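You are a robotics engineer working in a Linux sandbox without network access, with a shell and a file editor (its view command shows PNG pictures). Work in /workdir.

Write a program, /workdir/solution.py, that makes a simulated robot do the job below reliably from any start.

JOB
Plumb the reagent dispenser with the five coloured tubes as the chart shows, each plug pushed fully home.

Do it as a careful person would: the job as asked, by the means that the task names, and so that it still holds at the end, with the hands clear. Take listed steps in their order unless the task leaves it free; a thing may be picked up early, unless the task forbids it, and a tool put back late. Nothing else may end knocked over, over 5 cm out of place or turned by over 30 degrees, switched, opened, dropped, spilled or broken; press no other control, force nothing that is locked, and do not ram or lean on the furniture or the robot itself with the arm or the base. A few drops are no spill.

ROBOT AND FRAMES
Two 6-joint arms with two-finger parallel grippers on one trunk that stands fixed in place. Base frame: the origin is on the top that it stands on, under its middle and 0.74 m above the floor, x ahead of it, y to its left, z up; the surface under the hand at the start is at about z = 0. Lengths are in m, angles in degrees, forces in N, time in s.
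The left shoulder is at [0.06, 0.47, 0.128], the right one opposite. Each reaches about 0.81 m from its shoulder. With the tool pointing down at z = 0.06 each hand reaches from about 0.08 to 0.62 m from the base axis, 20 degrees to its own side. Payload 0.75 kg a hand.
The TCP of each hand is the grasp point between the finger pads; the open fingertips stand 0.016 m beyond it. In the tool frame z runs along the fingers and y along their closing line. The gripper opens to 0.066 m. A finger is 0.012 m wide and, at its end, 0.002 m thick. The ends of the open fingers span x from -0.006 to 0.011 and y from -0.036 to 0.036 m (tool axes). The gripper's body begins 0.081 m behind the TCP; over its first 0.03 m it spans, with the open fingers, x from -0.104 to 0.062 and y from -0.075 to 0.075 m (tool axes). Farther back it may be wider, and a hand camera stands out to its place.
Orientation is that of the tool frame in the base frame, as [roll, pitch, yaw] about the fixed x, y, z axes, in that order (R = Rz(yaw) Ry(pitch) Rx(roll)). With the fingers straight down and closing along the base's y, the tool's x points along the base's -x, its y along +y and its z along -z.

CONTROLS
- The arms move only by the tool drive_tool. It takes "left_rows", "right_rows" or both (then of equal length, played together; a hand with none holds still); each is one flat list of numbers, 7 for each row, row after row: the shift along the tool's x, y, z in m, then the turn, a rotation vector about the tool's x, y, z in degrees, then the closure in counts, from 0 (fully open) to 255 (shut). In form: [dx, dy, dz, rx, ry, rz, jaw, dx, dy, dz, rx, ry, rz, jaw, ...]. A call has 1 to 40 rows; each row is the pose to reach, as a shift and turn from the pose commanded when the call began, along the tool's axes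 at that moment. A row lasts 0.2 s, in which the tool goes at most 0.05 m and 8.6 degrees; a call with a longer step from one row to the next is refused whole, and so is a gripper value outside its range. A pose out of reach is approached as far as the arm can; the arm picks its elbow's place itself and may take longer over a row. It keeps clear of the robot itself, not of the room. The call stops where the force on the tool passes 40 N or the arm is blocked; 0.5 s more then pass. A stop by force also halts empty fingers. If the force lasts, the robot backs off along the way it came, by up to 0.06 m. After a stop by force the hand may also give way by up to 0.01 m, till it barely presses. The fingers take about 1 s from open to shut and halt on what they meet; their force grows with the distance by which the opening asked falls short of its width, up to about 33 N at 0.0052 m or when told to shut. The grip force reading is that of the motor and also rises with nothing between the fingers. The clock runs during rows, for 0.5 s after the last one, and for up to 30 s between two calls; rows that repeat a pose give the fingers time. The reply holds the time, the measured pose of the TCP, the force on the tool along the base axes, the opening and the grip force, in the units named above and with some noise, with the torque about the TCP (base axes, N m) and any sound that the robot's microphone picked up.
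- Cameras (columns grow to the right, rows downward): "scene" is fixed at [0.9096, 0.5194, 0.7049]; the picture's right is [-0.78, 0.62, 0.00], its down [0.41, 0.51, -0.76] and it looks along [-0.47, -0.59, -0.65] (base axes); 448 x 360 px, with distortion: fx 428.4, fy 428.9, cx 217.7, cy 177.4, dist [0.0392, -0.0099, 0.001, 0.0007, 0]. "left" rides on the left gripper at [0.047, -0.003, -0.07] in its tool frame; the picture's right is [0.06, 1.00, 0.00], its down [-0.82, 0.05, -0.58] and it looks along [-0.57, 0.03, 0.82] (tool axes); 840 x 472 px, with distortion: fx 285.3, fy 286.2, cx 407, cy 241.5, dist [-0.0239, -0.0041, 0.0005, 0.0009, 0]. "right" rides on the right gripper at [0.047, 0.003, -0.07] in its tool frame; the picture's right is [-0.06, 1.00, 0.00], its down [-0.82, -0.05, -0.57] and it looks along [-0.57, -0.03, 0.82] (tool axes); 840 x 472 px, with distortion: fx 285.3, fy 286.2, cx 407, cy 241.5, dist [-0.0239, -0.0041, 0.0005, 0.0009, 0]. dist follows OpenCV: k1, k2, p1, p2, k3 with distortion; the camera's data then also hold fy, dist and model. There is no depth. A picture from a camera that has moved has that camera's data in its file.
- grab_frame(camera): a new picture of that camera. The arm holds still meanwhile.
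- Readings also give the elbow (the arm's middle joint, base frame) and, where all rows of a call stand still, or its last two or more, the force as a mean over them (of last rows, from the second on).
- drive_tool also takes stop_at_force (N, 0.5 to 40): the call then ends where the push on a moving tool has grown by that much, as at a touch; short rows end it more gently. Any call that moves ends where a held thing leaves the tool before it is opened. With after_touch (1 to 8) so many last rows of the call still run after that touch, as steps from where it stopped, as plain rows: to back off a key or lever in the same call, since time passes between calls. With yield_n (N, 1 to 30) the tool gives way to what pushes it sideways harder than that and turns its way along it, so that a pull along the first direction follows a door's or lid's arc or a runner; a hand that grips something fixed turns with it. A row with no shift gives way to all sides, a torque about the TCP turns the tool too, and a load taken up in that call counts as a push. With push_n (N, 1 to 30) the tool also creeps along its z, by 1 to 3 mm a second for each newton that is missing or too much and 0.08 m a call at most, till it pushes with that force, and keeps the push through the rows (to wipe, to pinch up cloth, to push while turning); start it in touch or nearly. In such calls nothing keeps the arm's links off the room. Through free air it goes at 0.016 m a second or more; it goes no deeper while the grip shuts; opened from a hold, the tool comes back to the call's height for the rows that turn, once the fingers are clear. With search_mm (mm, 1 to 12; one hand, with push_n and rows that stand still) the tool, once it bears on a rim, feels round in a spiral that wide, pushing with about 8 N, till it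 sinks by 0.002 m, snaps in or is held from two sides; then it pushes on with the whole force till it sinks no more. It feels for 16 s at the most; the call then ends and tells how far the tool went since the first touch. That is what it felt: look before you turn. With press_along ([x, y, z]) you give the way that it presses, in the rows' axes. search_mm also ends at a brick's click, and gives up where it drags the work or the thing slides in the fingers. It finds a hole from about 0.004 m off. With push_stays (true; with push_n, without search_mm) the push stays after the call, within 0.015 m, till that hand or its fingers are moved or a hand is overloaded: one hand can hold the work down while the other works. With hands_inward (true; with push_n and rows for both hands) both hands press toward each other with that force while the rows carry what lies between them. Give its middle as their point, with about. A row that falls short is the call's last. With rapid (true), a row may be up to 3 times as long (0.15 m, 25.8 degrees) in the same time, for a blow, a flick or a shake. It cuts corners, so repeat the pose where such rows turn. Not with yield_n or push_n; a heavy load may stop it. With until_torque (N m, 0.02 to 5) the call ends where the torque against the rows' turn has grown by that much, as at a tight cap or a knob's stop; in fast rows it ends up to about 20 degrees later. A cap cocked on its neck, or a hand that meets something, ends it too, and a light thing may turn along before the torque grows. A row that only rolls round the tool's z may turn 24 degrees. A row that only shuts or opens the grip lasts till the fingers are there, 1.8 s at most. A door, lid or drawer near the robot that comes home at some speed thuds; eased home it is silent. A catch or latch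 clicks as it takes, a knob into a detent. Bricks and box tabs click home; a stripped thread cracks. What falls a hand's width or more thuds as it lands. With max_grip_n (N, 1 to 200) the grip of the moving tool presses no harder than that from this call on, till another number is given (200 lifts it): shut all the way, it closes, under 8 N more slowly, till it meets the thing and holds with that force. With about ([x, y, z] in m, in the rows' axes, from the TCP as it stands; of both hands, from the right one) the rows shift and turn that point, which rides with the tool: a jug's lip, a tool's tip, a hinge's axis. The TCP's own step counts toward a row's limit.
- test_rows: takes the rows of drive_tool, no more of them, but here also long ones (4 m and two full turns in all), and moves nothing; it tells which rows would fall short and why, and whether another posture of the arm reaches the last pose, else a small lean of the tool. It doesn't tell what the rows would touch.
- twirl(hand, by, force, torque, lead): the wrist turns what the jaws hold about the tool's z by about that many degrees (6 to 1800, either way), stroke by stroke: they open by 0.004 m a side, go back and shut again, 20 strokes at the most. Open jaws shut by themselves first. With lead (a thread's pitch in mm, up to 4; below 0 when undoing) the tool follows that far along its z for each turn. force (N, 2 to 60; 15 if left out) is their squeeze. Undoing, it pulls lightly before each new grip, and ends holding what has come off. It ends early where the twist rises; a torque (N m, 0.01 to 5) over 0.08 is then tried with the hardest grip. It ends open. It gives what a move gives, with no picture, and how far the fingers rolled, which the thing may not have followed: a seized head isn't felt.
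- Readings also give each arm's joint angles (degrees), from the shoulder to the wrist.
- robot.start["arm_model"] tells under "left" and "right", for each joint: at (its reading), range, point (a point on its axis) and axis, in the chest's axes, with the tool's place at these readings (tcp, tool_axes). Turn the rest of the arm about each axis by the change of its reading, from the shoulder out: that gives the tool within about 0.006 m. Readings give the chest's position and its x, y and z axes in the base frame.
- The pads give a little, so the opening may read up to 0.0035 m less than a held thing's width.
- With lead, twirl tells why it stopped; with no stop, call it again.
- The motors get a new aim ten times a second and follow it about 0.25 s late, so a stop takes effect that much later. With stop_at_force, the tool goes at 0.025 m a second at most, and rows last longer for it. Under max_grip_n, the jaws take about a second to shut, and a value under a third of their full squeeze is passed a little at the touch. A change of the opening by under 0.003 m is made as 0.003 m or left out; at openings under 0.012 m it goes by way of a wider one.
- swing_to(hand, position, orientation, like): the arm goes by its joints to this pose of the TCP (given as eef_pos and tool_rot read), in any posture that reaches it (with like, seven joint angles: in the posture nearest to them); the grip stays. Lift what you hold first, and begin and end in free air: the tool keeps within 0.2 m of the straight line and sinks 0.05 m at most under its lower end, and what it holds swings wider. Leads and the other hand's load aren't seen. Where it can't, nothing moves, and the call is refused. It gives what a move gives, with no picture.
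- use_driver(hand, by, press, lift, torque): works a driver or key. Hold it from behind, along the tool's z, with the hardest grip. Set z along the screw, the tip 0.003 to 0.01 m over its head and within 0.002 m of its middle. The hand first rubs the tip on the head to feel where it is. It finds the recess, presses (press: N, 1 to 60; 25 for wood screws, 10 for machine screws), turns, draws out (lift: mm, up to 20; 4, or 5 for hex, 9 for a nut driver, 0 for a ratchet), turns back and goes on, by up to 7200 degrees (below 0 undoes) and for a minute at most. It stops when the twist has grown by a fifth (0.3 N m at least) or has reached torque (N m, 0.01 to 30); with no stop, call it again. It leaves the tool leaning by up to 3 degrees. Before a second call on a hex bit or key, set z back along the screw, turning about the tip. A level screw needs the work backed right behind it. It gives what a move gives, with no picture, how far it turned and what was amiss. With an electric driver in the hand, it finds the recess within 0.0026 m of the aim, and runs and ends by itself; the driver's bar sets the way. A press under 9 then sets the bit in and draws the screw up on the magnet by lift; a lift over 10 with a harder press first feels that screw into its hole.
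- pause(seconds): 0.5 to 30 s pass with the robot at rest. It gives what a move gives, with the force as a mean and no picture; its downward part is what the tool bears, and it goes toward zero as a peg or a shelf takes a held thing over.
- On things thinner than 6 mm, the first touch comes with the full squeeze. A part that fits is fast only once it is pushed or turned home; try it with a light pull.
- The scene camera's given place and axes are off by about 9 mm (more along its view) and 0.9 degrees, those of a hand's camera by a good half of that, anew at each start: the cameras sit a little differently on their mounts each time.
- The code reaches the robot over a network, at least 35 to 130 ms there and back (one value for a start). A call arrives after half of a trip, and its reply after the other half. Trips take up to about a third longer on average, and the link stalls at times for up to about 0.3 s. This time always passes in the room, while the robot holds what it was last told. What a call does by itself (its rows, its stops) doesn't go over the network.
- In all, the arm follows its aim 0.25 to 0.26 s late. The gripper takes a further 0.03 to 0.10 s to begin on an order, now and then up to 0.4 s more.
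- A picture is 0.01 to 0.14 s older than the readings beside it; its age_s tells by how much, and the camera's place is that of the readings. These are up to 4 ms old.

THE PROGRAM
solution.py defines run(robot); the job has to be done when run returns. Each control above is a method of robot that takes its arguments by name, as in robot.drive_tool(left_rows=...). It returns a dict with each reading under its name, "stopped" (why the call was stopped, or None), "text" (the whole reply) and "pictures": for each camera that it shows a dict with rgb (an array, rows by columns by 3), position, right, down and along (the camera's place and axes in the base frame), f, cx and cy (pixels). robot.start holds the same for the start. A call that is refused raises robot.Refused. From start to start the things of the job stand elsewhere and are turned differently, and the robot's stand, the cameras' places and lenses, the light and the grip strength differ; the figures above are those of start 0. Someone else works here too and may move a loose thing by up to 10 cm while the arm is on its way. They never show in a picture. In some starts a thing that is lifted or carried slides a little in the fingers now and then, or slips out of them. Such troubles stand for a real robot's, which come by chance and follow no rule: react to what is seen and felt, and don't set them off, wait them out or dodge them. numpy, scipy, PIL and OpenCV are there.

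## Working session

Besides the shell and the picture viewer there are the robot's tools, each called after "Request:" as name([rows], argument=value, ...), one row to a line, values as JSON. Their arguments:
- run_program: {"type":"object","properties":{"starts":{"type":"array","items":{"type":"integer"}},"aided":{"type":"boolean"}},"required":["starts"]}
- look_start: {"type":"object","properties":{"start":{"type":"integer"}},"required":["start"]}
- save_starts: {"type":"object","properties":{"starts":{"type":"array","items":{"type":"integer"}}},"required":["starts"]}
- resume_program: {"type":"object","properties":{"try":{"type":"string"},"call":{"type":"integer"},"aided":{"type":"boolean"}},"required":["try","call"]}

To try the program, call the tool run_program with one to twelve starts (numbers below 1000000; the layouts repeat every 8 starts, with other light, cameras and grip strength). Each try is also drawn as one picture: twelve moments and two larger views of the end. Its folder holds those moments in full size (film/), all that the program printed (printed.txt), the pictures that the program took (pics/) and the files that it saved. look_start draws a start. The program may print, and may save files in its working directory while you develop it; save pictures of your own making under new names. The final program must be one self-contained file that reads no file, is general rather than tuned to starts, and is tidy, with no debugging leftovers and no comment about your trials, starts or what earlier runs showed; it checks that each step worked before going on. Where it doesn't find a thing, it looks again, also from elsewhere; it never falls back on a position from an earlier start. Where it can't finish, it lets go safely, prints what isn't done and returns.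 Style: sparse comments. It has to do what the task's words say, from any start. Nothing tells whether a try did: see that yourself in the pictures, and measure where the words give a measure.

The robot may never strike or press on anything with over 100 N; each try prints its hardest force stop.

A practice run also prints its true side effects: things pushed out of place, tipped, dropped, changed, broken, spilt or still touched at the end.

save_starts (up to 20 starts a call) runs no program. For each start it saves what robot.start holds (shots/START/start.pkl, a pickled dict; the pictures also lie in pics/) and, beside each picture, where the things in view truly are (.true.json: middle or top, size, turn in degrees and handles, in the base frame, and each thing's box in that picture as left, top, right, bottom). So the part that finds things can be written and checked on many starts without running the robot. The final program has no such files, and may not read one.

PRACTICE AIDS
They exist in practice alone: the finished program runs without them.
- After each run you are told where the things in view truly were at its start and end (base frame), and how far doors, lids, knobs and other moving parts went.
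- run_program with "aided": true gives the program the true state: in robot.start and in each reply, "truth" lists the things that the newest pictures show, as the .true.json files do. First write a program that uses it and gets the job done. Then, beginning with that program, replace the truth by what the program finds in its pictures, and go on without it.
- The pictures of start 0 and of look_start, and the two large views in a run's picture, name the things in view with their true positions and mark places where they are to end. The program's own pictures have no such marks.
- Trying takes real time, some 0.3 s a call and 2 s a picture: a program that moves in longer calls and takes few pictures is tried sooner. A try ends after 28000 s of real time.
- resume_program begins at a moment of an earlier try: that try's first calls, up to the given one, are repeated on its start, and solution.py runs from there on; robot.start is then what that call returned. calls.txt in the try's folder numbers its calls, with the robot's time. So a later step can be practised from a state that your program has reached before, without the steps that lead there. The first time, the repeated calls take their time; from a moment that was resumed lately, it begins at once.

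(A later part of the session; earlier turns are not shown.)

```bash
cd /workdir; cat src/p1_geom.py src/p2_model.py src/p3_vision.py
```

```text
"""Plumbs the reagent dispenser: five tubes, ten plugs, each pushed home and checked by eye."""
import collections
import contextlib
import copy
import itertools

import cv2
import numpy as np
from scipy import ndimage
from scipy.optimize import least_squares
from scipy.spatial.distance import cdist
from scipy.spatial.transform import Rotation

UP = np.array([0.0, 0.0, 1.0])
SIDES = ("left", "right")


# ---------------------------------------------------------------- geometry

def unit(v):
    v = np.asarray(v, float)
    return v / np.maximum(np.linalg.norm(v, axis=-1, keepdims=True), 1e-12)


def norm(v):
    return np.linalg.norm(v, axis=-1)


def turn(vector):
    return Rotation.from_rotvec(vector).as_matrix()


def turn_vector(matrix):
    return Rotation.from_matrix(matrix).as_rotvec()


def about(axis, degrees):
    a = np.radians(degrees)
    i, j = (axis + 1) % 3, (axis + 2) % 3
    m = np.zeros(np.shape(a) + (3, 3))
    m[..., axis, axis] = 1
    m[..., i, i] = m[..., j, j] = np.cos(a)
    m[..., j, i] = np.sin(a)
    m[..., i, j] = -np.sin(a)
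    return m


def rx(degrees):
    return about(0, degrees)


def ry(degrees):
    return about(1, degrees)


def rz(degrees):
    return about(2, degrees)


def apply(matrix, v):
    return np.einsum("...ij,...j->...i", matrix, v)


def heading(v):
    return np.degrees(np.arctan2(v[..., 1], v[..., 0]))


def level(degrees):
    return rz(degrees)[..., 0]


def wrap(degrees):
    return (degrees + 180) % 360 - 180


def angle(a, b):
    return np.degrees(np.arccos(np.clip(np.sum(unit(a) * unit(b), -1), -1, 1)))


def orthonormal(matrix):
    u, _, v = np.linalg.svd(matrix)
    return u @ v


def grid(**ranges):
    mesh = np.meshgrid(*ranges.values(), indexing="ij")
    return {name: m.ravel().astype(float) for name, m in zip(ranges, mesh)}


def dense(corners, step):
    """The corners with even steps of at most this size between them."""
    return np.concatenate([corners[:1]] + [np.linspace(a, b, int(np.abs(b - a).max() / step) + 2)[1:] for a, b in zip(corners, corners[1:])])


class Pose:
    """A rigid frame, or an array of them."""

    def __init__(self, p=(0, 0, 0), R=np.eye(3)):
        self.p, self.R = np.asarray(p, float), np.asarray(R, float)

    def __matmul__(self, other):
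        return Pose(self.p + apply(self.R, other.p), self.R @ other.R)

    def __getitem__(self, index):
        return Pose(self.p[index], self.R[index])

    def inverse(self):
        back = np.swapaxes(self.R, -1, -2)
        return Pose(-apply(back, self.p), back)

    def out(self, points):
        return self.p + np.asarray(points, float) @ self.R.T

    def into(self, points):
        return (np.asarray(points, float) - self.p) @ self.R

    def shifted(self, v):
        return Pose(self.p + v, self.R)

    def back(self, metres):
        return Pose(self.p - metres * self.R[..., 2], self.R)

    def nudged(self, step):
        return Pose(self.p + step[:3], turn(step[3:6]) @ self.R)

    def step_to(self, other):
        return np.r_[other.p - self.p, turn_vector(other.R @ self.R.T)]

    def line_to(self, other, shift=0.01, degrees=3.0):
        step = self.step_to(other)
        count = int(np.ceil(max(norm(step[:3]) / shift, np.degrees(norm(step[3:])) / degrees, 1)))
        part = np.arange(1, count + 1)[:, None] / count
        return Pose(self.p + part * step[:3], turn(part * step[3:]) @ self.R)


class Box:
    def __init__(self, x, y, z, frame=Pose()):
        self.lo, self.hi = np.array([x, y, z], float).T
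        self.frame = frame

    def placed(self, frame):
        return Box(*zip(self.lo, self.hi), frame @ self.frame)

    def distance(self, points):
        d = np.abs(self.frame.into(points) - (self.lo + self.hi) / 2) - (self.hi - self.lo) / 2
        return norm(np.maximum(d, 0)) + np.minimum(d.max(-1), 0)

    def hides(self, eye, points):
        o = self.frame.into(eye)
        d = self.frame.into(points) - o
        d = np.where(np.abs(d) < 1e-9, 1e-9, d)
        a, b = (self.lo + 5e-4 - o) / d, (self.hi - 5e-4 - o) / d
        near, far = np.minimum(a, b).max(-1), np.maximum(a, b).min(-1)
        return (near < far) & (near < 1) & (far > 0)


class Post:
    """A cylinder along the z axis of its frame."""

    def __init__(self, xy, radius, z, frame=Pose()):
        self.xy, self.radius, self.z, self.frame = np.array(xy, float), radius, np.array(z, float), frame

    def placed(self, frame):
        return Post(self.xy, self.radius, self.z, frame @ self.frame)

    def distance(self, points):
        p = self.frame.into(points)
        side = norm(p[..., :2] - self.xy) - self.radius
        end = np.maximum(self.z[0] - p[..., 2], p[..., 2] - self.z[1])
        return np.hypot(np.maximum(side, 0), np.maximum(end, 0)) + np.minimum(np.maximum(side, end), 0)

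    def hides(self, eye, points):
        o = self.frame.into(eye)
        d = self.frame.into(points) - o
        off = o[:2] - self.xy
        a = np.maximum(np.sum(d[..., :2] ** 2, -1), 1e-12)
        b = d[..., :2] @ off
        disc = b * b - a * (off @ off - (self.radius - 3e-4) ** 2)
        root = np.sqrt(np.maximum(disc, 0))
        dz = np.where(np.abs(d[..., 2]) < 1e-9, 1e-9, d[..., 2])
        t0, t1 = (self.z[0] + 3e-4 - o[2]) / dz, (self.z[1] - 3e-4 - o[2]) / dz
        near = np.maximum((-b - root) / a, np.minimum(t0, t1))
        far = np.minimum((-b + root) / a, np.maximum(t0, t1))
        return (disc > 0) & (near < far) & (near < 1) & (far > 0)


class Cord:
    """A thin line, given as points along it."""

    def __init__(self, points):
        self.points = points

    def distance(self, points):
        return cdist(np.reshape(points, (-1, 3)), self.points).min(1).reshape(np.shape(points)[:-1])


class Group:
    """Solids inside a box; far from the box, only the box is measured."""

    def __init__(self, box, solids):
        self.box, self.solids = box, solids

    def distance(self, points):
        d = np.array(self.box.distance(points))
        near = d < 0.085
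        d[near] = distance_to(self.solids, points[near])
        return d


def distance_to(solids, points):
    d = np.full(np.shape(points)[:-1], 1.0)
    for solid in solids:
        d = np.minimum(d, solid.distance(points))
    return d


def hidden_by(solids, eye, points):
    hidden = np.zeros(np.shape(points)[:-1], bool)
    for solid in solids:
        hidden |= solid.hides(eye, points)
    return hidden


# ---------------------------------------------------------------- arm geometry

UPPER_ARM = np.array([0.0596, 0.0, 0.3])
FOREARM = 0.3
HAND = 0.2
REAL_JOINTS = [0, 1, 3, 4, 5, 6]
STIFFNESS = np.array([75.0, 170.0, 220.0, 42.0, 52.0, 9.0])
FULL_GAP = 0.066


class Chain:
    """Kinematics of one arm, for arrays of postures; only the wrist-bent-down branch is used."""

    def __init__(self, start, side):
        model = start["arm_model"][side]
        self.sign = np.sign(model["axis"][0][2])
        self.shoulder = Pose(np.array(model["point"][1]) + start["chest position"])
        self.offsets = np.zeros(6)
        self.low, self.high = np.array(model["range"])[REAL_JOINTS].T + [[4.0], [-4.0]]
        self.low[2], self.low[4] = 20.0, 10.0

    def changed(self, shoulder, offsets):
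        other = copy.copy(self)
        other.shoulder, other.offsets = shoulder, offsets
        return other

    def links(self, q):
        q = q + self.offsets
        upper = self.shoulder.R @ rz(self.sign * q[..., 0]) @ ry(q[..., 1])
        fore = upper @ ry(q[..., 2])
        R = fore @ rz(self.sign * q[..., 3]) @ ry(q[..., 4]) @ rz(self.sign * q[..., 5])
        elbow = self.shoulder.p + upper @ UPPER_ARM
        wrist = elbow + FOREARM * fore[..., 2]
        return upper, elbow, wrist, Pose(wrist + HAND * R[..., 2], R)

    def tool(self, q):
        return self.links(q)[-1]

    def solve(self, pose):
        """Joint angles for the pose(s); NaN where out of reach."""
        pose = self.shoulder.inverse() @ pose
        w = pose.p - HAND * pose.R[..., 2]
        upper = norm(UPPER_ARM)
        crank = np.degrees(np.arctan2(UPPER_ARM[0], UPPER_ARM[2]))
        cosine = (np.sum(w * w, -1) - upper ** 2 - FOREARM ** 2) / (2 * upper * FOREARM)
        bend = np.arccos(np.where(np.abs(cosine) < 1, cosine, np.nan))
        lean = np.arctan2(norm(w[..., :2]), w[..., 2]) - np.arctan2(FOREARM * np.sin(bend), upper + FOREARM * np.cos(bend))
        lean, bend = np.degrees(lean) - crank, np.degrees(bend) + crank
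        m = np.swapaxes(rz(heading(w)) @ ry(lean + bend), -1, -2) @ pose.R
        return np.stack([self.sign * heading(w), lean, bend,
                         self.sign * np.degrees(np.arctan2(m[..., 1, 2], m[..., 0, 2])),
                         np.degrees(np.arccos(np.clip(m[..., 2, 2], -1, 1))),
                         self.sign * np.degrees(np.arctan2(m[..., 2, 1], -m[..., 2, 0]))], -1) - self.offsets

    def slack(self, q):
        """Degrees to the nearest joint limit."""
        return np.nan_to_num(np.minimum(q - self.low, self.high - q).min(-1), nan=-180.0)

    def spheres(self, q, gap):
        """Centres and radii of spheres that cover the arm, without the fingertips."""
        upper, elbow, wrist, tool = self.links(q)
        hand, radii = hand_spheres(gap)
        hand = tool.p[..., None, :] + hand @ np.swapaxes(tool.R, -1, -2)
        fore = wrist[..., None, :] + np.linspace(0, 1, 9)[:, None] * (elbow - wrist)[..., None, :]
        rod = self.shoulder.p + np.linspace(0.12, 0.3, 6)[:, None] * upper[..., None, :, 2]
        return np.concatenate([hand, fore, rod], -2), np.r_[radii, [0.04] * 7, 0.05, 0.055, [0.03] * 5, 0.045]

    def slop(self, q):
        """Where the joints come to rest beyond their aim: the sag, and the half width of the friction's dead band."""
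        tool = self.tool(q)
        lever = norm((tool.p - 0.1 * tool.R[..., 2] - self.shoulder.p)[..., None, :2])
        sag = np.array([0, 0, 0.53, 0, 0.1, 0]) + lever * [0, 2.15, 0, 0, 0, 0]
        return sag, np.array([0.27, 0, 0.42, 0.17, 0.12, 0.28]) + lever * [0, 1.35, 0, 0, 0, 0]

    def give(self, q, point, force):
        """How far the aims must lead the soft joints for this point of the tool to exert the force."""
        moved = (self.tool(q + 0.01 * np.eye(6)) @ Pose(point)).p - self.tool(q).out(point)
        return np.degrees(moved @ force / np.radians(0.01) / STIFFNESS)


def hand_spheres(gap):
    parts = []
    for s in (-1, 1):
        for x, y, z, r in ((0.006, 0.008, -0.012, 0.008), (0.009, 0.012, -0.027, 0.011),
                           (0.014, 0.016, -0.043, 0.012), (0.012, 0.016, -0.06, 0.013)):
            parts += [(t * x, s * (gap / 2 + y), z, r) for t in (-1, 1)]
        parts += [(t * 0.016, s * y, -0.084, 0.013) for t in (-1, 1) for y in (0.012, 0.039, 0.066)]
        parts += [(x, s * 0.015, z, 0.015) for x, z in ((-0.092, -0.107), (-0.07, -0.118))]
    parts += [(0.048, 0, -0.081, 0.014), (-0.045, 0, -0.125, 0.015)]
    parts += [(0, 0, z, 0.036) for z in (-0.115, -0.145, -0.172)]
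    parts = np.array(parts)
    return parts[:, :3], parts[:, 3]


# ---------------------------------------------------------------- the things, in their own frames

# Dispenser frame: on the table under the row of ports, x to its front, y from the bottles to the nozzle.
PORTS = {"bottle A": (-0.293, 0.119), "bottle B": (-0.225, 0.119), "bottle C": (-0.157, 0.119),
         "valve 1": (-0.072, 0.060), "valve 2": (-0.036, 0.060), "valve 3": (0.0, 0.060), "valve OUT": (0.036, 0.060),
         "pump IN": (0.102, 0.072), "pump OUT": (0.142, 0.072), "nozzle": (0.222, 0.106)}
COLLAR_RADIUS, COLLAR_HEIGHT, BORE_RADIUS = 0.0095, 0.0055, 0.0033
CAP_RADIUS, CAP_Z = 0.0204, (0.098, 0.1125)
PLATE = Box((-0.045, 0.045), (-0.36, 0.284), (0, 0.005))
VALVE = Box((-0.0305, 0.0305), (-0.0925, 0.056), (0.005, 0.053))
PUMP = Box((-0.0303, 0.0303), (0.08, 0.1643), (0.005, 0.0652))
RACK = Box((-0.03, 0.03), (-0.338, -0.112), (0.005, 0.097))
NOZZLE_HEAD = Box((-0.037, 0.021), (0.202, 0.242), (0.085, 0.1))
NOZZLE_STAND = Box((-0.037, 0.018), (0.206, 0.238), (0.005, 0.085))
CAPS = [Post((0, y), CAP_RADIUS, CAP_Z) for name, (y, _) in PORTS.items() if name.startswith("bottle")]
COLLARS = [Post((0, y), COLLAR_RADIUS, (z - COLLAR_HEIGHT, z)) for y, z in PORTS.values()]
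DISPENSER = [PLATE, VALVE, PUMP, RACK, NOZZLE_HEAD, NOZZLE_STAND] + CAPS + COLLARS
BENCH = Box((-0.15, 0.4), (-0.6, 0.6), (-0.1, 0.3))
MAST = Post((0, 0), 0.05, (0, 1.0))

# Chart frame: on the table under the middle of the board's front edge; the print is placed across and up the board.
COLOURS = ("red", "yellow", "blue", "green", "orange")
CHART_FACE = Pose(R=ry(-30))
CHART = [Box((-0.012, 0), (-0.21, 0.21), (0, 0.305), CHART_FACE), Box((-0.195, -0.12), (-0.21, 0.21), (0, 0.2))]
KEY_ACROSS, KEY_UP = -0.176, (0.121, 0.0975, 0.074, 0.0505, 0.027)
DOTS_ACROSS, DOTS_UP = np.array([-0.1765, -0.1345, -0.0925, -0.046, -0.0125, 0.021, 0.0545, 0.097, 0.131, 0.1795]), 0.191

# Plug frame: in the middle of the hexagonal body, z toward the nose, y through two corners of the hexagon.
BODY_HALF, BODY_RADIUS, BODY_FLAT = 0.0106, 0.0081, 0.007
NOSE = Post((0, 0), 0.0026, (BODY_HALF, 0.0206))
SLEEVE = Post((0, 0), 0.0033, (-0.0187, -BODY_HALF))
TUBE_RADIUS, TAIL = 0.002, -0.035 * UP


def stem(port):
    """A seated plug with the start of its tube."""
    y, z = PORTS[port]
    return [Post((0, y), BODY_RADIUS, (0, z + 2 * BODY_HALF)), Post((0, y), SLEEVE.radius, (0, z + 0.04))]


def mouth(port):
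    return np.array([0, *PORTS[port]])


# ---------------------------------------------------------------- pictures

HUES = {"red": (2, 10), "orange": (24, 10), "yellow": (46, 11), "green": (134, 28), "blue": (222, 8), "pump": (208, 10)}
WHITE, CHROMA, SHADE = "white", "chroma", "shade"


class View:
    """One picture with its camera; `mask` is true where the robot's own fingers are in the way."""

    def __init__(self, picture):
        self.pose = Pose(picture["position"], orthonormal(np.array([picture[k] for k in ("right", "down", "along")]).T))
        self.focal = np.array([picture["f"], picture.get("fy", picture["f"])], float)
        self.centre = np.array([picture["cx"], picture["cy"]], float)
        self.dist = np.array(picture.get("dist", np.zeros(5)), float)
        rgb = cv2.GaussianBlur(np.asarray(picture["rgb"], np.float32), (0, 0), 0.6)
        pixels = rgb[::4, ::4].reshape(-1, 3)
        value = pixels.mean(1)
        grey = (value > 70) & (pixels.max(1) < 250) & (np.ptp(pixels, axis=1) < 0.25 * value)
        if grey.sum() > 200:
            rgb /= np.median(pixels[grey] / value[grey, None], 0)
        self.rgb = rgb / max(np.percentile(value, 90), 120)
        self.mask = np.zeros(rgb.shape[:2], bool)
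        self.layers = {}

    def at(self, pose):
        other = copy.copy(self)
        other.pose = pose
        return other

    def layer(self, name):
        if name not in self.layers:
            r, g, b = cv2.split(self.rgb)
            if name == WHITE:
                made = np.minimum(np.minimum(r, g), b)
< truncated lines 396-482 >
...reach) - 2, np.ceil(reach) + 2.1, 0.5)
        line = uv[:, None] + steps[:, None] * normal[:, None]
        profile = sum(sample(view.layer(self.layer), line + t * along[:, None]) for t in (-1, 0, 1)) / 3
        slope, steps = profile[:, :-4] - profile[:, 4:], steps[2:-2]
        slope = self.sign * slope if self.sign else np.abs(slope)
        peak = (slope[:, 1:-1] >= slope[:, :-2]) & (slope[:, 1:-1] > slope[:, 2:])
        score = peak * slope[:, 1:-1].clip(0, 0.3) * np.exp(-0.5 * (steps[1:-1] / reach) ** 2)
        best, row = score.argmax(1) + 1, np.arange(len(points))
        before, top, after = (slope[row, best + k] for k in (-1, 0, 1))
        offset = steps[best] + 0.25 * ((before - after) / np.minimum(before - 2 * top + after, -1e-6)).clip(-1, 1)
        weight = (score.max(1) > 0) * np.clip((top - 0.035) / 0.12, 0, 1)
        return points, normal, offset, weight * self.weight


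def circle(centre, radius, count):
    out = level(np.arange(count) * 360 / count)
    return np.asarray(centre) + radius * out, np.cross(UP, out), out


def post_outline(post, eye, count, whole_top=False):
    top, tangents, out = circle(np.r_[post.xy, post.z[1]], post.radius, count)
    bottom = top - UP * np.ptp(post.z)
    facing = np.sum(out * (eye - top), 1) > 0
    use_top = whole_top | (facing != (eye[2] > post.z[1]))
    use_bottom = facing != (eye[2] < post.z[0])
    middle = np.r_[post.xy, post.z.mean()]
    points, directions = [top[use_top], bottom[use_bottom]], [tangents[use_top], tangents[use_bottom]]
    inside = [np.tile(np.r_[post.xy, post.z[1]] if whole_top else middle, (use_top.sum(), 1)), np.tile(middle, (use_bottom.sum(), 1))]
    away = eye - middle
    if norm(away[:2]) > 2 * post.radius and abs(away[2]) < 1.5 * norm(away[:2]):
        spread = np.degrees(np.arccos(post.radius / norm(away[:2])))
        sides = middle + post.radius * level(heading(away) + np.array([-spread, spread]))
        sides = (sides[:, None] + np.ptp(post.z) * np.array([-0.25, 0, 0.25])[:, None] * UP).reshape(-1, 3)
        points, directions, inside = points + [sides], directions + [np.tile(UP, (6, 1))], inside + [np.tile(middle, (6, 1))]
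    return np.vstack(points), np.vstack(directions), np.vstack(inside)


def box_outline(box, eye, spacing, lowest=0.012):
    ends = np.array([box.lo, box.hi])
    facing = np.array([eye < box.lo, eye > box.hi])
    points, tangents = [np.zeros((0, 3))], [np.zeros((0, 3))]
    for k, a, b in itertools.product(range(3), (0, 1), (0, 1)):
        i, j = (k + 1) % 3, (k + 2) % 3
        if facing[a, i] != facing[b, j]:
            line = np.zeros((max(int((box.hi[k] - box.lo[k]) / spacing), 2), 3))
            line[:, k] = np.linspace(box.lo[k] + 0.004, box.hi[k] - 0.004, len(line))
            line[:, i], line[:, j] = ends[a, i], ends[b, j]
            points.append(line[line[:, 2] > lowest])
            tangents.append(np.tile(np.eye(3)[k], (len(points[-1]), 1)))
    return np.vstack(points), np.vstack(tangents), ends.mean(0)


def dispenser_edges(eye, plugged=(), screens=()):
    """The outlines that an eye at this place in the dispenser's frame should see."""
    groups = [Edges(*box_outline(block, eye, 0.005), WHITE, -1, 0.5) for block in (VALVE, PUMP)]
    groups += [Edges(*post_outline(cap, eye, 28), CHROMA, 1, 0.4) for cap in CAPS]
    for name, collar in zip(PORTS, COLLARS):
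        top = np.r_[collar.xy, collar.z[1]]
        groups.append(Edges(*post_outline(collar, eye, 24, whole_top=name != "nozzle"), WHITE, 1))
        if name not in plugged and eye[2] > top[2] + 0.1 * norm(eye - top):
            groups.append(Edges(*circle(top, BORE_RADIUS, 12)[:2], top, WHITE, -1))
    screens = DISPENSER[1:] + list(screens) + [Post((0, PORTS[port][0]), BODY_RADIUS, PORTS[port][1] + np.array([0, 0.025])) for port in plugged]
    return [g.only(~hidden_by(screens, eye, g.points)) for g in merged(groups)]


def merged(groups):
    kinds = {}
    for g in groups:
        kinds.setdefault((g.layer, g.sign, g.weight), []).append(g)
    return [Edges(*(np.vstack([getattr(g, k) for g in same]) for k in ("points", "tangents", "inside")), *kind)
            for kind, same in kinds.items()]


class Fit:
    """A fitted frame with its information matrix and the share of its outline that was found."""

    def __init__(self, frame, info, found, share):
        self.frame, self.info, self.found, self.share = frame, info, found, share


def fit_frame(views, outline, frame, pivot, prior, reaches, start=None):
    """Moves `frame` till its outline lies on the pictures' edges.

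    `prior` is the information on a shift and a turn about `pivot` from `frame`; the search begins at `start`.
    """
    first = Pose(pivot).inverse() @ frame
    x = np.zeros(6) if start is None else Pose(pivot).step_to(start @ first.inverse())
    for reach in reaches:
        now = Pose(pivot).nudged(x) @ first
        rates, offsets, weights = [np.zeros((0, 6))], [np.zeros(0)], [np.zeros(0)]
        for view in views:
            for group in merged(outline(now.into(view.pose.p))):
                points, normals, offset, weight = group.placed(now).measure(view, reach)
                rates.append(view.pixel_rates(points, normals, pivot + x[:3]))
                offsets.append(offset)
                weights.append(weight)
        rates, offsets, weights = np.vstack(rates), np.concatenate(offsets), np.concatenate(weights)
        step = np.zeros(6)
        for scale in (reach, reach / 2, reach / 3, reach / 3):
            w = weights / (1 + ((offsets - rates @ step) / scale) ** 2) ** 2
            info = rates.T * w @ rates
            step = np.linalg.solve(info + prior, rates.T * w @ offsets - prior @ x)
        x = np.r_[x[:3] + step[:3], turn_vector(turn(step[3:]) @ turn(x[3:]))]
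    found = int(np.sum((weights > 0.1) & (np.abs(offsets - rates @ step) < 1.0)))
    return Fit(Pose(pivot).nudged(x) @ first, info, found, found / max(len(offsets), 1))


def spread(metres, degrees):
    return np.diag(np.r_[np.broadcast_to(metres, 3), np.radians(np.broadcast_to(degrees, 3))] ** -2.0)


def dispenser_marks():
    """Surface points of the dispenser by what they look like."""
    marks = {colour: circle(np.r_[cap.xy, cap.z[1]], 0.016, 10)[0] for colour, cap in zip(("red", "yellow", "blue"), CAPS)}
    marks["collar"] = np.vstack([circle((0, y, z), 0.0065, 4)[0] for y, z in PORTS.values()])
    for name, block in (("dark", VALVE), ("pump", PUMP)):
        g = grid(x=(-0.023, -0.015), y=np.linspace(block.lo[1] + 0.006, block.hi[1] - 0.006, 6))
        top = np.c_[g["x"], g["y"], np.full(len(g["x"]), block.hi[2])]
        ys = np.array([y for y, _ in PORTS.values() if block.lo[1] < y < block.hi[1]])
        between = [(0, y, block.hi[2]) for y in np.r_[ys - 0.016, ys + 0.016]]
        front = [(block.hi[0], y, 0.012) for y in g["y"][:6]]
        marks[name] = np.vstack([top, between, front])
    return marks


def mark_map(view, name, blur):
    """How much each pixel speaks for a mark of this kind within about `blur` pixels."""
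    key = (name, blur)
    if key not in view.layers:
        white, chroma = view.layer(WHITE), view.layer(CHROMA)
        if name.endswith("ink"):
            made = np.max([view.layer(colour) for colour in COLOURS if name in ("ink", f"{colour} ink")], 0).clip(0, 1)
            made = made * np.clip((cv2.blur(white, (25, 25)) - 0.2) / 0.15, 0, 1)
            made = cv2.dilate(made, np.ones((int(1.5 * blur) | 1,) * 2)) + 0.3
        elif name == "collar":
            made = np.clip((white - 0.4) / 0.3, 0, 1)
        elif name == "dark":
            made = np.clip((0.55 - white - 2 * chroma) / 0.15, 0, 1)
        else:
            made = view.layer(name).clip(0, 1)
        view.layers[key] = cv2.GaussianBlur(made, (0, 0), blur / 2 if name.endswith("ink") else blur) - 0.35
    return view.layers[key]


def mark_score(view, pixels, blur):
    """How well the marks match at these pixels (name: array of trials x marks x 2); unseen marks count as neutral."""
    total = 0
    for name, uv in pixels.items():
        image = mark_map(view, name, blur)
        u, v = (np.round(uv[..., k]).astype(int).clip(0, image.shape[1 - k] - 1) for k in (0, 1))
        total = total + np.sum(view.shows(uv) * image[v, u], -1)
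    return total


def seen_marks(eye):
    return {name: points[~hidden_by(DISPENSER, eye, points)] for name, points in dispenser_marks().items()}


def search_frame(views, marks, start, stages):
    """The upright frame near `start` whose marks match the pictures best, and its score."""
    centre, score = np.array([*start.p[:2], heading(start.R[:, 0])]), 0
    for metres, steps, degrees, turns, blur in stages:
        g = grid(x=np.linspace(-metres, metres, steps), y=np.linspace(-metres, metres, steps), yaw=np.linspace(-degrees, degrees, turns))
        trials = centre + np.c_[g["x"], g["y"], g["yaw"]]
        shifts, back = trials[:, None] * [1, 1, 0], np.swapaxes(rz(trials[:, 2]), 1, 2)
        score = sum(mark_score(view, {k: view.project(shifts + p @ back) for k, p in marks(view.pose.p - centre * [1, 1, 0]).items()}, blur)
                    for view in views)
        centre = trials[np.argmax(score)]
    return Pose(centre * [1, 1, 0], rz(centre[2])), score.max()


def find_dispenser(view):
    return search_frame([view], seen_marks, Pose((0.3, 0, 0)), ((0.3, 41, 36, 19, 4), (0.016, 9, 5, 11, 1.5)))


def on_chart(across, up):
    g = grid(across=across, up=up)
    return CHART_FACE.out(np.c_[0 * g["up"], g["across"], g["up"]])


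def chart_marks(_):
    marks = {f"{colour} ink": on_chart(KEY_ACROSS + np.array([-0.011, 0, 0.011]), [up]) for colour, up in zip(COLOURS, KEY_UP)}
    marks["ink"] = on_chart(DOTS_ACROSS, [DOTS_UP, DOTS_UP + 0.012])
    return marks


def find_chart(views, start, metres):
    """The chart's frame, searched for within so many metres of `start`, and its score."""
    stages = ((metres, int(metres / 0.006) | 1, 36, 13, 4), (0.018, 10, 8, 9, 2.5), (0.005, 6, 2, 5, 1))
    return search_frame(views, chart_marks, start, stages)


def read_chart(views, frame):
    """The two ports of each colour, from the dots over the ports' names; None unless all dots are legible."""
    dots = frame.out(on_chart(DOTS_ACROSS, DOTS_UP + np.array([-0.002, 0.002, 0.01, 0.018]))).reshape(len(PORTS), -1, 3)
    votes = np.zeros((len(PORTS), len(COLOURS)))
    for view in views:
        uv = view.project(dots)
        vivid = view.shows(uv) * ~hidden_by(DISPENSER, view.pose.p, dots) * np.clip(sample(view.layer(CHROMA), uv) / 0.1 - 1.5, 0, 1)
        votes += np.array([np.mean(vivid * sample(view.layer(colour), uv), 1) for colour in COLOURS]).T
    wanted = {colour: [port for port, vote in zip(PORTS, votes) if vote[k] > 0.12 + 0.6 * vote.sum()] for k, colour in enumerate(COLOURS)}
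    return wanted if all(len(ports) == 2 for ports in wanted.values()) else None


def sight_dispenser(view, metres, degrees, plugged=()):
    """The camera's pose as the dispenser shows it, given how far off the view's own pose may be."""
    eye, start = view.pose.p, Pose()
    if degrees > 1.2:
        marks = seen_marks(eye)
        for reach, blur in ((2 * degrees + np.degrees(metres / 0.2), 4), (1.5, 2)):
            g = grid(a=np.linspace(-reach, reach, 13), b=np.linspace(-reach, reach, 13), c=np.linspace(-1, 1, 5) * min(reach, 5),
                     d=np.linspace(-1, 1, 3) * metres * blur / 4)
            turns = turn(np.radians(np.c_[g["a"], g["b"], g["c"]]) @ view.pose.R.T)
            shifts = g["d"][:, None] * view.pose.R[:, 2]
            pixels = {k: view.project(eye + shifts[:, None] + (start.out(p) - eye) @ np.swapaxes(turns, 1, 2)) for k, p in marks.items()}
            best = np.argmax(mark_score(view, pixels, blur) - 0.01 * (g["a"] ** 2 + g["b"] ** 2 + g["c"] ** 2))
            start = Pose(eye + shifts[best], turns[best]) @ start.shifted(-eye)
    fit = fit_frame([view], lambda e: dispenser_edges(e, plugged), Pose(), eye, spread(metres, degrees), (8, 6, 4, 3, 2, 2), start)
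    return Fit(fit.frame.inverse() @ view.pose, fit.info, fit.found, fit.share)


def sight_port(view, port, plugged, screens):
    """The camera's pose as a nearby port and its surroundings show it."""
    def outline(radius):
        return lambda eye: [g.only(norm(g.points - mouth(port)) < radius) for g in dispenser_edges(eye, plugged, screens)]

    rough = fit_frame([view], outline(1.0), Pose(), view.pose.p, spread(0.002, 0.5), (10, 8, 5, 3, 2)).frame
    fit = fit_frame([view], outline(0.028), rough, rough.out(mouth(port)), spread(0.0005, 0.05), (3, 2, 2))
    return Fit(fit.frame.inverse() @ view.pose, fit.info, fit.found, fit.share)


def finger_outline(gap, sign, upper=1.0, lower=1.0):
    """A finger's silhouette for its hand's camera: upper edge, tip and lower edge, as three pairs of points."""
    top, bottom, outside = np.array([[0.00753, 0.00067, 0.0172], [-0.00271, 0.00067, 0.0172], [0.00753, 0.00208, 0.0172]])
    lines = [(outside + upper * np.array([0.00815, 0.01931, -0.0422]), outside), (top, bottom),
             (bottom, bottom + lower * np.array([-0.01517, 0.00416, -0.0422]))]
    return (np.array(lines) + [0, gap / 2, 0]) * [1, sign, 1]


def finger_edges(gap):
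    groups = []
    for sign in (-1, 1):
        for a, b in finger_outline(gap, sign):
            points = np.linspace(a, b, int(norm(b - a) / 0.0015) + 4)[2:-2]
            groups.append(Edges(points, np.tile(unit(b - a), (len(points), 1)), (0, sign * (gap / 2 + 0.003), 0), WHITE, -1))
    return groups


def sight_fingers(views, gap):
    """The camera's pose in the tool's frame, from views that stand at its given one."""
    eye = views[0].pose
    edges = merged(finger_edges(gap))[0]
    inward = 0.0015 * unit(np.cross(edges.tangents, edges.points - eye.p))
    inward *= np.sign(np.sum(inward * (edges.inside - edges.points), 1))[:, None]
    light = cv2.GaussianBlur(np.max([view.layer(WHITE) for view in views], 0).clip(0, 0.5), (0, 0), 2)
    g = grid(x=np.arange(-14, 15, 2), y=np.arange(-14, 15, 2), z=np.arange(-24, 25, 3))
    shifts = 0.001 * np.c_[g["x"], g["y"], g["z"]] @ eye.R.T
    outer, inner = (sample(light, views[0].project(edges.points + s * inward + shifts[:, None])) for s in (-1, 1))
    start = Pose(shifts[np.argmax(np.sum(outer - 1.5 * inner, 1))])
    fit = fit_frame(views, lambda _: finger_edges(gap), Pose(), eye.p, spread(0.008, 0.5), (8, 5, 3, 2, 2), start)
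    return Fit(fit.frame.inverse() @ eye, fit.info / len(views), fit.found, fit.share)


def mask_fingers(view, mount, gap, margin):
    mask = np.zeros(view.mask.shape, np.uint8)
    for sign in (-1, 1):
        line = view.at(mount).project(finger_outline(gap, sign, 1.2, 2.0).reshape(-1, 3))
        far = line[0] + [sign * 1000, -100]
        cv2.fillPoly(mask, [np.round(np.vstack([far, line, [far[0], line[-1, 1]]])).astype(np.int32)], 1)
    view.mask = cv2.dilate(mask, cv2.getStructuringElement(cv2.MORPH_ELLIPSE, (2 * margin + 1,) * 2)) > 0
```

```bash
cd /workdir; sed -n 1,130p src/p3_vision.py
```

```text
# ---------------------------------------------------------------- pictures

HUES = {"red": (2, 10), "orange": (24, 10), "yellow": (46, 11), "green": (134, 28), "blue": (222, 8), "pump": (208, 10)}
WHITE, CHROMA, SHADE = "white", "chroma", "shade"


class View:
    """One picture with its camera; `mask` is true where the robot's own fingers are in the way."""

    def __init__(self, picture):
        self.pose = Pose(picture["position"], orthonormal(np.array([picture[k] for k in ("right", "down", "along")]).T))
        self.focal = np.array([picture["f"], picture.get("fy", picture["f"])], float)
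        self.centre = np.array([picture["cx"], picture["cy"]], float)
        self.dist = np.array(picture.get("dist", np.zeros(5)), float)
        rgb = cv2.GaussianBlur(np.asarray(picture["rgb"], np.float32), (0, 0), 0.6)
        pixels = rgb[::4, ::4].reshape(-1, 3)
        value = pixels.mean(1)
        grey = (value > 70) & (pixels.max(1) < 250) & (np.ptp(pixels, axis=1) < 0.25 * value)
        if grey.sum() > 200:
            rgb /= np.median(pixels[grey] / value[grey, None], 0)
        self.rgb = rgb / max(np.percentile(value, 90), 120)
        self.mask = np.zeros(rgb.shape[:2], bool)
        self.layers = {}

    def at(self, pose):
        other = copy.copy(self)
        other.pose = pose
        return other

    def layer(self, name):
        if name not in self.layers:
            r, g, b = cv2.split(self.rgb)
            if name == WHITE:
                made = np.minimum(np.minimum(r, g), b)
            elif name == CHROMA:
                made = np.maximum(np.maximum(r, g), b) - self.layer(WHITE)
            elif name == SHADE:
                made = 0.7 * np.log(np.maximum(np.maximum(r, g), b) + 0.1)
            elif name.endswith("tint"):
                made = self.rgb @ (1.5 * np.sqrt(2 / 3) * np.cos(np.radians(HUES[name.split()[0]][0] - np.array([0, 120, 240]))))
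            elif name == "hsv":
                made = cv2.cvtColor(self.rgb, cv2.COLOR_RGB2HSV)
            else:
                hue, width = HUES[name]
                h, _, v = cv2.split(self.layer("hsv"))
                made = np.clip(2 * (1.25 - np.abs(wrap(h - hue)) / width), 0, 1) * self.layer(CHROMA) / (v + 0.08)
                made = np.clip(made / (0.4 if name == "pump" else 0.55), 0, 1.3)
            self.layers[name] = made.astype(np.float32)
        return self.layers[name]

    def depth(self, points):
        return self.pose.into(points)[..., 2]

    def project(self, points):
        """Pixels of the points; far outside the picture for those behind or beside the camera."""
        p = self.pose.into(points)
        xy = p[..., :2] / np.maximum(p[..., 2:], 1e-4)
        x, y = xy[..., 0], xy[..., 1]
        k1, k2, p1, p2, k3 = self.dist
        r = np.minimum(x * x + y * y, 4.0)
        radial = 1 + r * (k1 + r * (k2 + r * k3))
        near = r < 4
        uv = np.stack([x * radial + near * (2 * p1 * x * y + p2 * (r + 2 * x * x)),
                       y * radial + near * (p1 * (r + 2 * y * y) + 2 * p2 * x * y)], -1)
        return np.where(p[..., 2:] > 1e-3, uv * self.focal + self.centre, -1e4).clip(-1e4, 1e4)

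    def rays(self, uv):
        uv = np.asarray(uv, float)
        matrix = np.array([[self.focal[0], 0, self.centre[0]], [0, self.focal[1], self.centre[1]], [0, 0, 1]])
        xy = cv2.undistortPoints(uv.reshape(-1, 1, 2), matrix, self.dist).reshape(uv.shape)
        return unit(np.concatenate([xy, np.ones(xy.shape[:-1] + (1,))], -1)) @ self.pose.R.T

    def on_level(self, uv, z):
        rays = self.rays(uv)
        return self.pose.p + rays * (z - self.pose.p[2]) / np.minimum(rays[..., 2:], -1e-3)

    def shows(self, uv, margin=2):
        height, width = self.mask.shape
        u, v = np.round(uv[..., 0]).astype(int), np.round(uv[..., 1]).astype(int)
        inside = (u >= margin) & (u < width - margin) & (v >= margin) & (v < height - margin)
        return inside & ~self.mask[v.clip(0, height - 1), u.clip(0, width - 1)]

    def pixel_rates(self, points, normals, pivot):
        """How far the points move along their picture normals, per shift and turn about the pivot."""
        p = self.pose.into(points)
        n = normals * self.focal / p[:, 2:]
        pull = np.c_[n, -np.sum(n * p[:, :2], 1) / p[:, 2]] @ self.pose.R.T
        return np.c_[pull, np.cross(points - pivot, pull)]


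def sample(image, uv):
    flat = np.asarray(uv, np.float32).reshape(-1, 2)
    values = ndimage.map_coordinates(image, flat.T[::-1], order=1, mode="nearest")
    return values.reshape(np.shape(uv)[:-1])


class Edges:
    """Points on model outlines; `sign` tells whether the picture's `layer` rises (1), falls (-1) or does either (0) toward `inside`."""

    def __init__(self, points, tangents, inside, layer, sign, weight=1.0):
        self.points, self.tangents, self.layer, self.sign, self.weight = points, tangents, layer, sign, weight
        self.inside = np.broadcast_to(inside, points.shape)

    def only(self, keep):
        return Edges(self.points[keep], self.tangents[keep], self.inside[keep], self.layer, self.sign, self.weight)

    def placed(self, frame):
        return Edges(frame.out(self.points), self.tangents @ frame.R.T, frame.out(self.inside), self.layer, self.sign, self.weight)

    def measure(self, view, reach):
        """Points, outward picture normals, pixel offsets of the nearest good edge, and weights (0 where none)."""
        uv = view.project(self.points)
        along = unit(view.project(self.points + 1e-4 * self.tangents) - uv)
        normal = np.c_[along[:, 1], -along[:, 0]]
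        inward = view.project(self.points + 1e-4 * unit(self.inside - self.points)) - uv
        normal *= np.where(np.sum(normal * inward, 1) > 0, -1, 1)[:, None]
        keep = view.shows(uv, 3) & view.shows(uv + 3 * normal) & view.shows(uv - 3 * normal)
        points, uv, along, normal = self.points[keep], uv[keep], along[keep], normal[keep]
        if not len(points):
            return points, normal, np.zeros(0), np.zeros(0)
        steps = np.arange(-np.ceil(reach) - 2, np.ceil(reach) + 2.1, 0.5)
        line = uv[:, None] + steps[:, None] * normal[:, None]
        profile = sum(sample(view.layer(self.layer), line + t * along[:, None]) for t in (-1, 0, 1)) / 3
        slope, steps = profile[:, :-4] - profile[:, 4:], steps[2:-2]
        slope = self.sign * slope if self.sign else np.abs(slope)
        peak = (slope[:, 1:-1] >= slope[:, :-2]) & (slope[:, 1:-1] > slope[:, 2:])
        score = peak * slope[:, 1:-1].clip(0, 0.3) * np.exp(-0.5 * (steps[1:-1] / reach) ** 2)
        best, row = score.argmax(1) + 1, np.arange(len(points))
```

```bash
cd /workdir; cat src/p4_plugs.py
```

```text
# ---------------------------------------------------------------- plugs in pictures

def hexagon(z):
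    return BODY_RADIUS * level(30 + 60 * np.arange(6)) + z * UP


def plug_edges(eye, colour, near=False):
    """The outline of a plug for an eye at this place in the plug's frame; from near, its facets and its nose too."""
    ring = hexagon(0)
    following = np.roll(ring, -1, 0)
    facing = unit(ring + following) @ eye > BODY_RADIUS * np.cos(np.pi / 6)
    outline, creases = [], []
    for k in range(6):
        line = (ring[k] + np.linspace(-0.85, 0.85, 12)[:, None] * BODY_HALF * UP, np.tile(UP, (12, 1)))
        if facing[k] or facing[k - 1]:
            (outline if facing[k] != facing[k - 1] else creases).append(line)
        for end in (-1, 1):
            if facing[k] != (end * eye[2] > BODY_HALF):
                outline.append((ring[k] + np.linspace(0.14, 0.86, 5)[:, None] * (following[k] - ring[k]) + end * BODY_HALF * UP,
                                np.tile(unit(following[k] - ring[k]), (5, 1))))
    hull = Post((0, 0), BODY_RADIUS + 0.0005, (-BODY_HALF - 0.001, BODY_HALF + 0.001))
    tail = Post((0, 0), SLEEVE.radius + 0.0008, (SLEEVE.z[0] - 0.004, SLEEVE.z[1]))
    tube = Post((0, 0), TUBE_RADIUS + 0.001, (SLEEVE.z[0] - 0.01, SLEEVE.z[0] - 0.0005))
    tip = Post((0, 0), NOSE.radius + 0.001, (BODY_HALF + 0.0005, NOSE.z[1]))
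    layer = f"{colour} tint" if near else colour

    def against(edges, *parts):
        return edges.only(~hidden_by(parts, eye, eye + 3 * (edges.points - eye)))

    body = against(Edges(*map(np.vstack, zip(*outline or [(np.zeros((0, 3)),) * 2])), np.zeros(3), layer, 1), tail, tip)
    groups = [body.only(~NOSE.hides(eye, body.points)), against(Edges(*post_outline(SLEEVE, eye, 20), layer, 1, 0.5), hull, tube)]
    if near:
        groups.append(against(Edges(*post_outline(NOSE, eye, 20), WHITE, 0, 0.5), hull))
        groups += [Edges(*line, np.zeros(3), SHADE, 0, 0.7) for line in creases]
    return groups


def plug_frame(centre, axis, top=UP):
    """A plug with this axis and with a flat toward `top`; arrays allowed."""
    axis = unit(axis)
    y = unit(np.cross(axis, top) + [0, 1e-9, 0])
    return Pose(centre, np.stack([np.cross(y, axis), y, axis], -1))


class Plug:
    """`clutter` tells how much of other tubes lies where fingers would close on the plug."""

    def __init__(self, colour, frame, clutter=0.0):
        self.colour, self.frame, self.clutter = colour, frame, clutter

    @property
    def axis(self):
        return self.frame.R[:, 2]

    @property
    def lying(self):
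        return self.frame.p[2] < 0.0105 and abs(self.axis[2]) < 0.15


PATCH = np.stack(np.meshgrid(*[np.arange(-24, 25) * 0.001] * 2), -1)


def plug_templates(axes):
    """Weights on PATCH that favour a plug's colour inside its silhouette; the axes are given in the patch's frame."""
    along = unit(axes[:, :2] + 1e-6)[:, None, None]
    flat, deep = norm(axes[:, :2])[:, None, None], axes[:, 2, None, None]
    u, v = np.sum(PATCH * along, -1), np.abs(PATCH[..., 0] * along[..., 1] - PATCH[..., 1] * along[..., 0])

    def part(z, radius, grown=0.0):
        bulge = np.abs(deep) * np.sqrt(np.maximum(radius ** 2 - v * v, 0)) + grown
        return (v < radius + grown) & (u > z[0] * flat - bulge) & (u < z[1] * flat + bulge)

    body, near = (part((-BODY_HALF, BODY_HALF), 0.0075, grown) for grown in (0, 0.004))
    sleeve, nose = part(SLEEVE.z, SLEEVE.radius) & ~body, part(NOSE.z, NOSE.radius) & (~body | (deep < 0))
    weights = np.select([nose, body, sleeve, near & ~part((-0.03, 0), 0.0045)], [-2.0, 1.0, 2.0, -1.0], 0)
    return (weights / np.abs(weights).sum((1, 2), keepdims=True)).reshape(len(axes), -1).astype(np.float32)


def plug_scores(view, colour, centres, axes, screens=DISPENSER[1:6]):
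    """How well a plug matches at each of these nearby centres with each axis, from -1 to 1."""
    ray = unit(centres[0] - view.pose.p)
    right = unit(np.cross(view.pose.R[:, 1], ray))
    basis = np.array([right, np.cross(ray, right), ray])
    points = centres[:, None] + PATCH.reshape(-1, 2) @ basis[:2]
    uv = view.project(points)
    shown = view.shows(uv) & ~hidden_by(screens, view.pose.p, points[0] - 0.02 * ray)
    return (shown * (2 * sample(view.layer(colour), uv).clip(0, 1) - 1)).astype(np.float32) @ plug_templates(axes @ basis.T).T


def blobs(view, colour):
    """Rays through the thick patches of the colour, each with the distance at which it would be a plug."""
    thick = cv2.distanceTransform(((view.layer(colour) > 0.5) & ~view.mask).astype(np.uint8), cv2.DIST_L2, 5)
    thick = cv2.GaussianBlur(thick, (0, 0), 1.5)
    rows, columns = np.nonzero((thick >= cv2.dilate(thick, np.ones((7, 7)))) & (thick > 2.5))
    uv, radii, keep = np.c_[columns, rows].astype(float), thick[rows, columns], []
    for k in np.argsort(-radii)[:200]:
        if all(norm(uv[k] - uv[j]) > 1.3 * radii[j] for j in keep):
            keep.append(k)
    if not keep:
        return []
    rays = view.rays(uv[keep])
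    return list(zip(rays, BODY_FLAT * view.focal[0] / radii[keep] / (rays @ view.pose.R[:, 2]) ** 1.5))


def plug_places(views, colour, possible, decoys):
    """Where plugs may be: where a blob's ray meets the table, or the ray of a blob in another view."""
    def fits(distance, expected):
        return 0.55 < distance / expected < 1.6

    rays = [(view.pose.p, ray, far) for view in views for ray, far in blobs(view, colour)
            if far < 0.9 and all(norm(np.cross(ray, spot - view.pose.p)) > radius for spot, radius in decoys)]
    places = [eye + ray * (BODY_FLAT - eye[2]) / ray[2] for eye, ray, far in rays if ray[2] < -0.15 and fits((BODY_FLAT - eye[2]) / ray[2], far)]
    for (a, u, u_far), (b, v, v_far) in itertools.combinations(rays, 2):
        if norm(a - b) > 0.02 and u @ v < 0.99:
            s, t = np.linalg.lstsq(np.c_[u, -v], b - a, rcond=None)[0]
            middle = (a + s * u + b + t * v) / 2
            if fits(s, u_far) and fits(t, v_far) and norm(a + s * u - middle) < 0.004 and middle[2] > 0.012:
                places.append(middle)
    kept = []
    for place in places:
        if possible(place) and all(norm(place - k) > 0.005 for k in kept):
            kept.append(place)
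    return kept


def match_plug(views, colour, place):
    """The best plug near the place, with its score in each view."""
    lying = place[2] < 0.012
    g = grid(yaw=np.arange(0, 360, 10 if lying else 15), dip=(0,) if lying else (-25, 0, 20, 40, 58, 72, 84))
    axes = (rz(g["yaw"]) @ ry(g["dip"]))[..., 0]
    g = grid(x=(0, -2, 2, -4, 4), y=(0, -2, 2, -4, 4), z=(0,) if lying else (0, -3, 3))
    centres = place + 0.001 * np.c_[g["x"], g["y"], g["z"]]
    scores = np.array([plug_scores(view, colour, centres, axes) for view in views])
    i, j = np.unravel_index(np.argmax(scores.sum(0)), scores.shape[1:])
    return plug_frame(centres[i], axes[j]), scores[:, i, j]


def refine_plug(views, colour, frame, metres, degrees, reaches=(5, 4, 3, 2, 2), near=False):
    """Fits a plug's outline; the leeway is given along and about the plug's own axes."""
    axes = np.kron(np.eye(2), frame.R)
    return fit_frame(views, lambda eye: plug_edges(eye, colour, near), frame, frame.p, axes @ spread(metres, degrees) @ axes.T, reaches)


def refine_any_roll(views, colour, frame, metres, degrees):
    """The better of two close fits: with the hexagon as it is, and turned by half a facet."""
    rough = refine_plug(views, colour, frame, metres, degrees, (8, 6, 4)).frame
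    return max((refine_plug(views, colour, rough @ Pose(R=rz(roll)), metres, degrees, (4, 4, 3, 2, 2), True) for roll in (0, 30)),
               key=lambda fit: fit.share)


def clutter(view, colour, frame):
    g = grid(y=np.arange(-18, 19, 1.5), z=np.arange(-12, 13, 2))
    points = frame.out(0.001 * np.c_[np.full(len(g["y"]), -4), g["y"], g["z"]])
    own = Post((0, 0), BODY_RADIUS + 0.002, (-0.02, 0.02), frame).hides(view.pose.p, points)
    uv = view.project(points)
    return sum(np.mean((sample(view.layer(name), uv) > 0.5) & ~(own & (name == colour))) for name in COLOURS)


def find_plugs(views, colour, possible, screens, decoys):
    """The plugs of the colour at places that pass the test `possible` and aren't behind the screens, the clearest first.

    `decoys` are the middles and radii of other things of that colour.
    """
    found = []
    for place in plug_places(views, colour, possible, decoys):
        seeing = [view for view in views if view.shows(view.project(place), 6) and not hidden_by(screens, view.pose.p, place[None])[0]]
        if seeing:
            frame, scores = match_plug(seeing, colour, place)
            if scores.max() > 0.5 and np.sum(scores > 0.35) >= (1 if place[2] < 0.012 else 2):
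                found.append((scores.sum(), Plug(colour, frame), [view for view, score in zip(seeing, scores) if score > 0.35]))
    plugs = []
    for _, plug, seeing in sorted(found, key=lambda item: -item[0] - 0.1 * item[1].lying):
        eye = seeing[0].pose.p
        if all(norm(np.cross(unit(p.frame.p - eye), plug.frame.p - eye)) > 0.011 for p in plugs):
            leeway = ((0.001, 0.002, 0.002), (8, 3, 3)) if plug.lying else (0.003, (12, 12, 20))
            frame = refine_plug(seeing, colour, plug.frame, *leeway).frame
            plugs.append(Plug(colour, frame, min(clutter(view, colour, frame) for view in seeing)))
    return plugs


def follow_plug(plug, view):
    """The plug as one more picture shows it, or None if it has gone."""
    g = grid(x=np.arange(-12, 13, 2), y=np.arange(-12, 13, 2))
    shifts = 0.001 * np.c_[g["x"], g["y"]] @ (np.eye(3)[:2] if plug.lying else view.pose.R.T[:2])
    centres = plug.frame.p + shifts[np.argsort(norm(shifts))]
    axes = (rz(np.array([0, -10, 10, -20, 20]) * plug.lying) @ plug.frame.R)[..., 2]
    scores = plug_scores(view, plug.colour, centres, axes)
    i, j = np.unravel_index(np.argmax(scores), scores.shape)
    if scores[i, j] < 0.35:
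        return None
    if plug.lying:
        start = plug_frame(centres[i] * [1, 1, 0] + BODY_FLAT * UP, axes[j] * [1, 1, 0])
        return Plug(plug.colour, refine_plug([view], plug.colour, start, (0.0005, 0.003, 0.003), (8, 1, 3), (8, 6, 4, 3, 2)).frame)
    return Plug(plug.colour, refine_any_roll([view], plug.colour, Pose(centres[i], plug.frame.R), 0.005, (4, 4, 20)).frame)


def hanging_tube(views, plug, length=0.17, step=0.007):
    """The course of the tube from which the plug hangs."""
    gaps = [cv2.distanceTransform((view.layer(plug.colour) < 0.35).astype(np.uint8), cv2.DIST_L2, 5) for view in views]
    kicks = 0.22 * np.array(list(itertools.product((-1, 0, 1), repeat=3)))
    lines, costs = plug.frame.out([(SLEEVE.z[0] + step) * UP, SLEEVE.z[0] * UP])[None], np.zeros(1)
    for _ in range(int(length / step)):
        ahead = unit(lines[:, -1:] - lines[:, -2:-1])
        ways = unit(ahead + kicks)
        tips = lines[:, -1:] + step * ways
        costs = costs[:, None] + 4 * norm(ways - ahead) ** 2 - ways[..., 2]
        for view, gap in zip(views, gaps):
            uv = view.project(tips)
            costs += np.where(view.shows(uv), sample(gap, uv).clip(0, 6), 1.0)
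        order = np.argsort(costs, axis=None)
        _, first = np.unique(np.round(tips.reshape(-1, 3)[order] / 0.001), axis=0, return_index=True)
        line, kick = np.unravel_index(order[np.sort(first)[:500]], costs.shape)
        lines, costs = np.concatenate([lines[line], tips[line, kick, None]], 1), costs[line, kick]
    return Cord(lines[0])


def seat_frame(port, degrees):
    """The frame of a plug that is home in the port, with its x toward this heading."""
    x = level(degrees)
    return plug_frame(mouth(port) + BODY_HALF * UP + 0 * x, 0 * x - UP, x)


def standing_height(view, port, colour):
    """How far the plug in the port is from being home, or None if the picture shows none there."""
    seat = seat_frame(port, heading(view.pose.p - mouth(port)))
    centres = seat.p + 0.001 * np.arange(10)[:, None] * UP
    scores = plug_scores(view, colour, centres, -UP[None])
    fit = refine_any_roll([view], colour, Pose(centres[np.argmax(scores)], seat.R), (0.0003, 0.0003, 0.003), (1, 1, 20))
    return fit.frame.p[2] - seat.p[2] if scores.max() > 0.3 and fit.share > 0.3 else None


def crossings(view, screens):
    """For each two colours, how many pixels show the first between two stretches of the second, down on the table."""
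    g = grid(heading=np.arange(0, 180, 12), metres=(0.006, 0.009, 0.013))
    steps, counts = level(g["heading"]) * g["metres"][:, None], collections.Counter()
    for upper in COLOURS:
        uv = np.argwhere((view.layer(upper) > 0.6) & ~view.mask)[:, ::-1]
        if len(uv):
            places = view.on_level(uv, 0.006)
            places = places[(BENCH.distance(places) < 0) & (norm(places - view.pose.p) < 0.45)]
            places = places[~hidden_by(screens, view.pose.p, places)]
            ahead, behind = (view.project(places[:, None] + sign * steps) for sign in (-1, 1))
            for lower in COLOURS:
                between = (sample(view.layer(lower), ahead) > 0.6) & (sample(view.layer(lower), behind) > 0.6)
                counts[upper, lower] += (upper != lower) * int(between.any(1).sum())
    return counts
```

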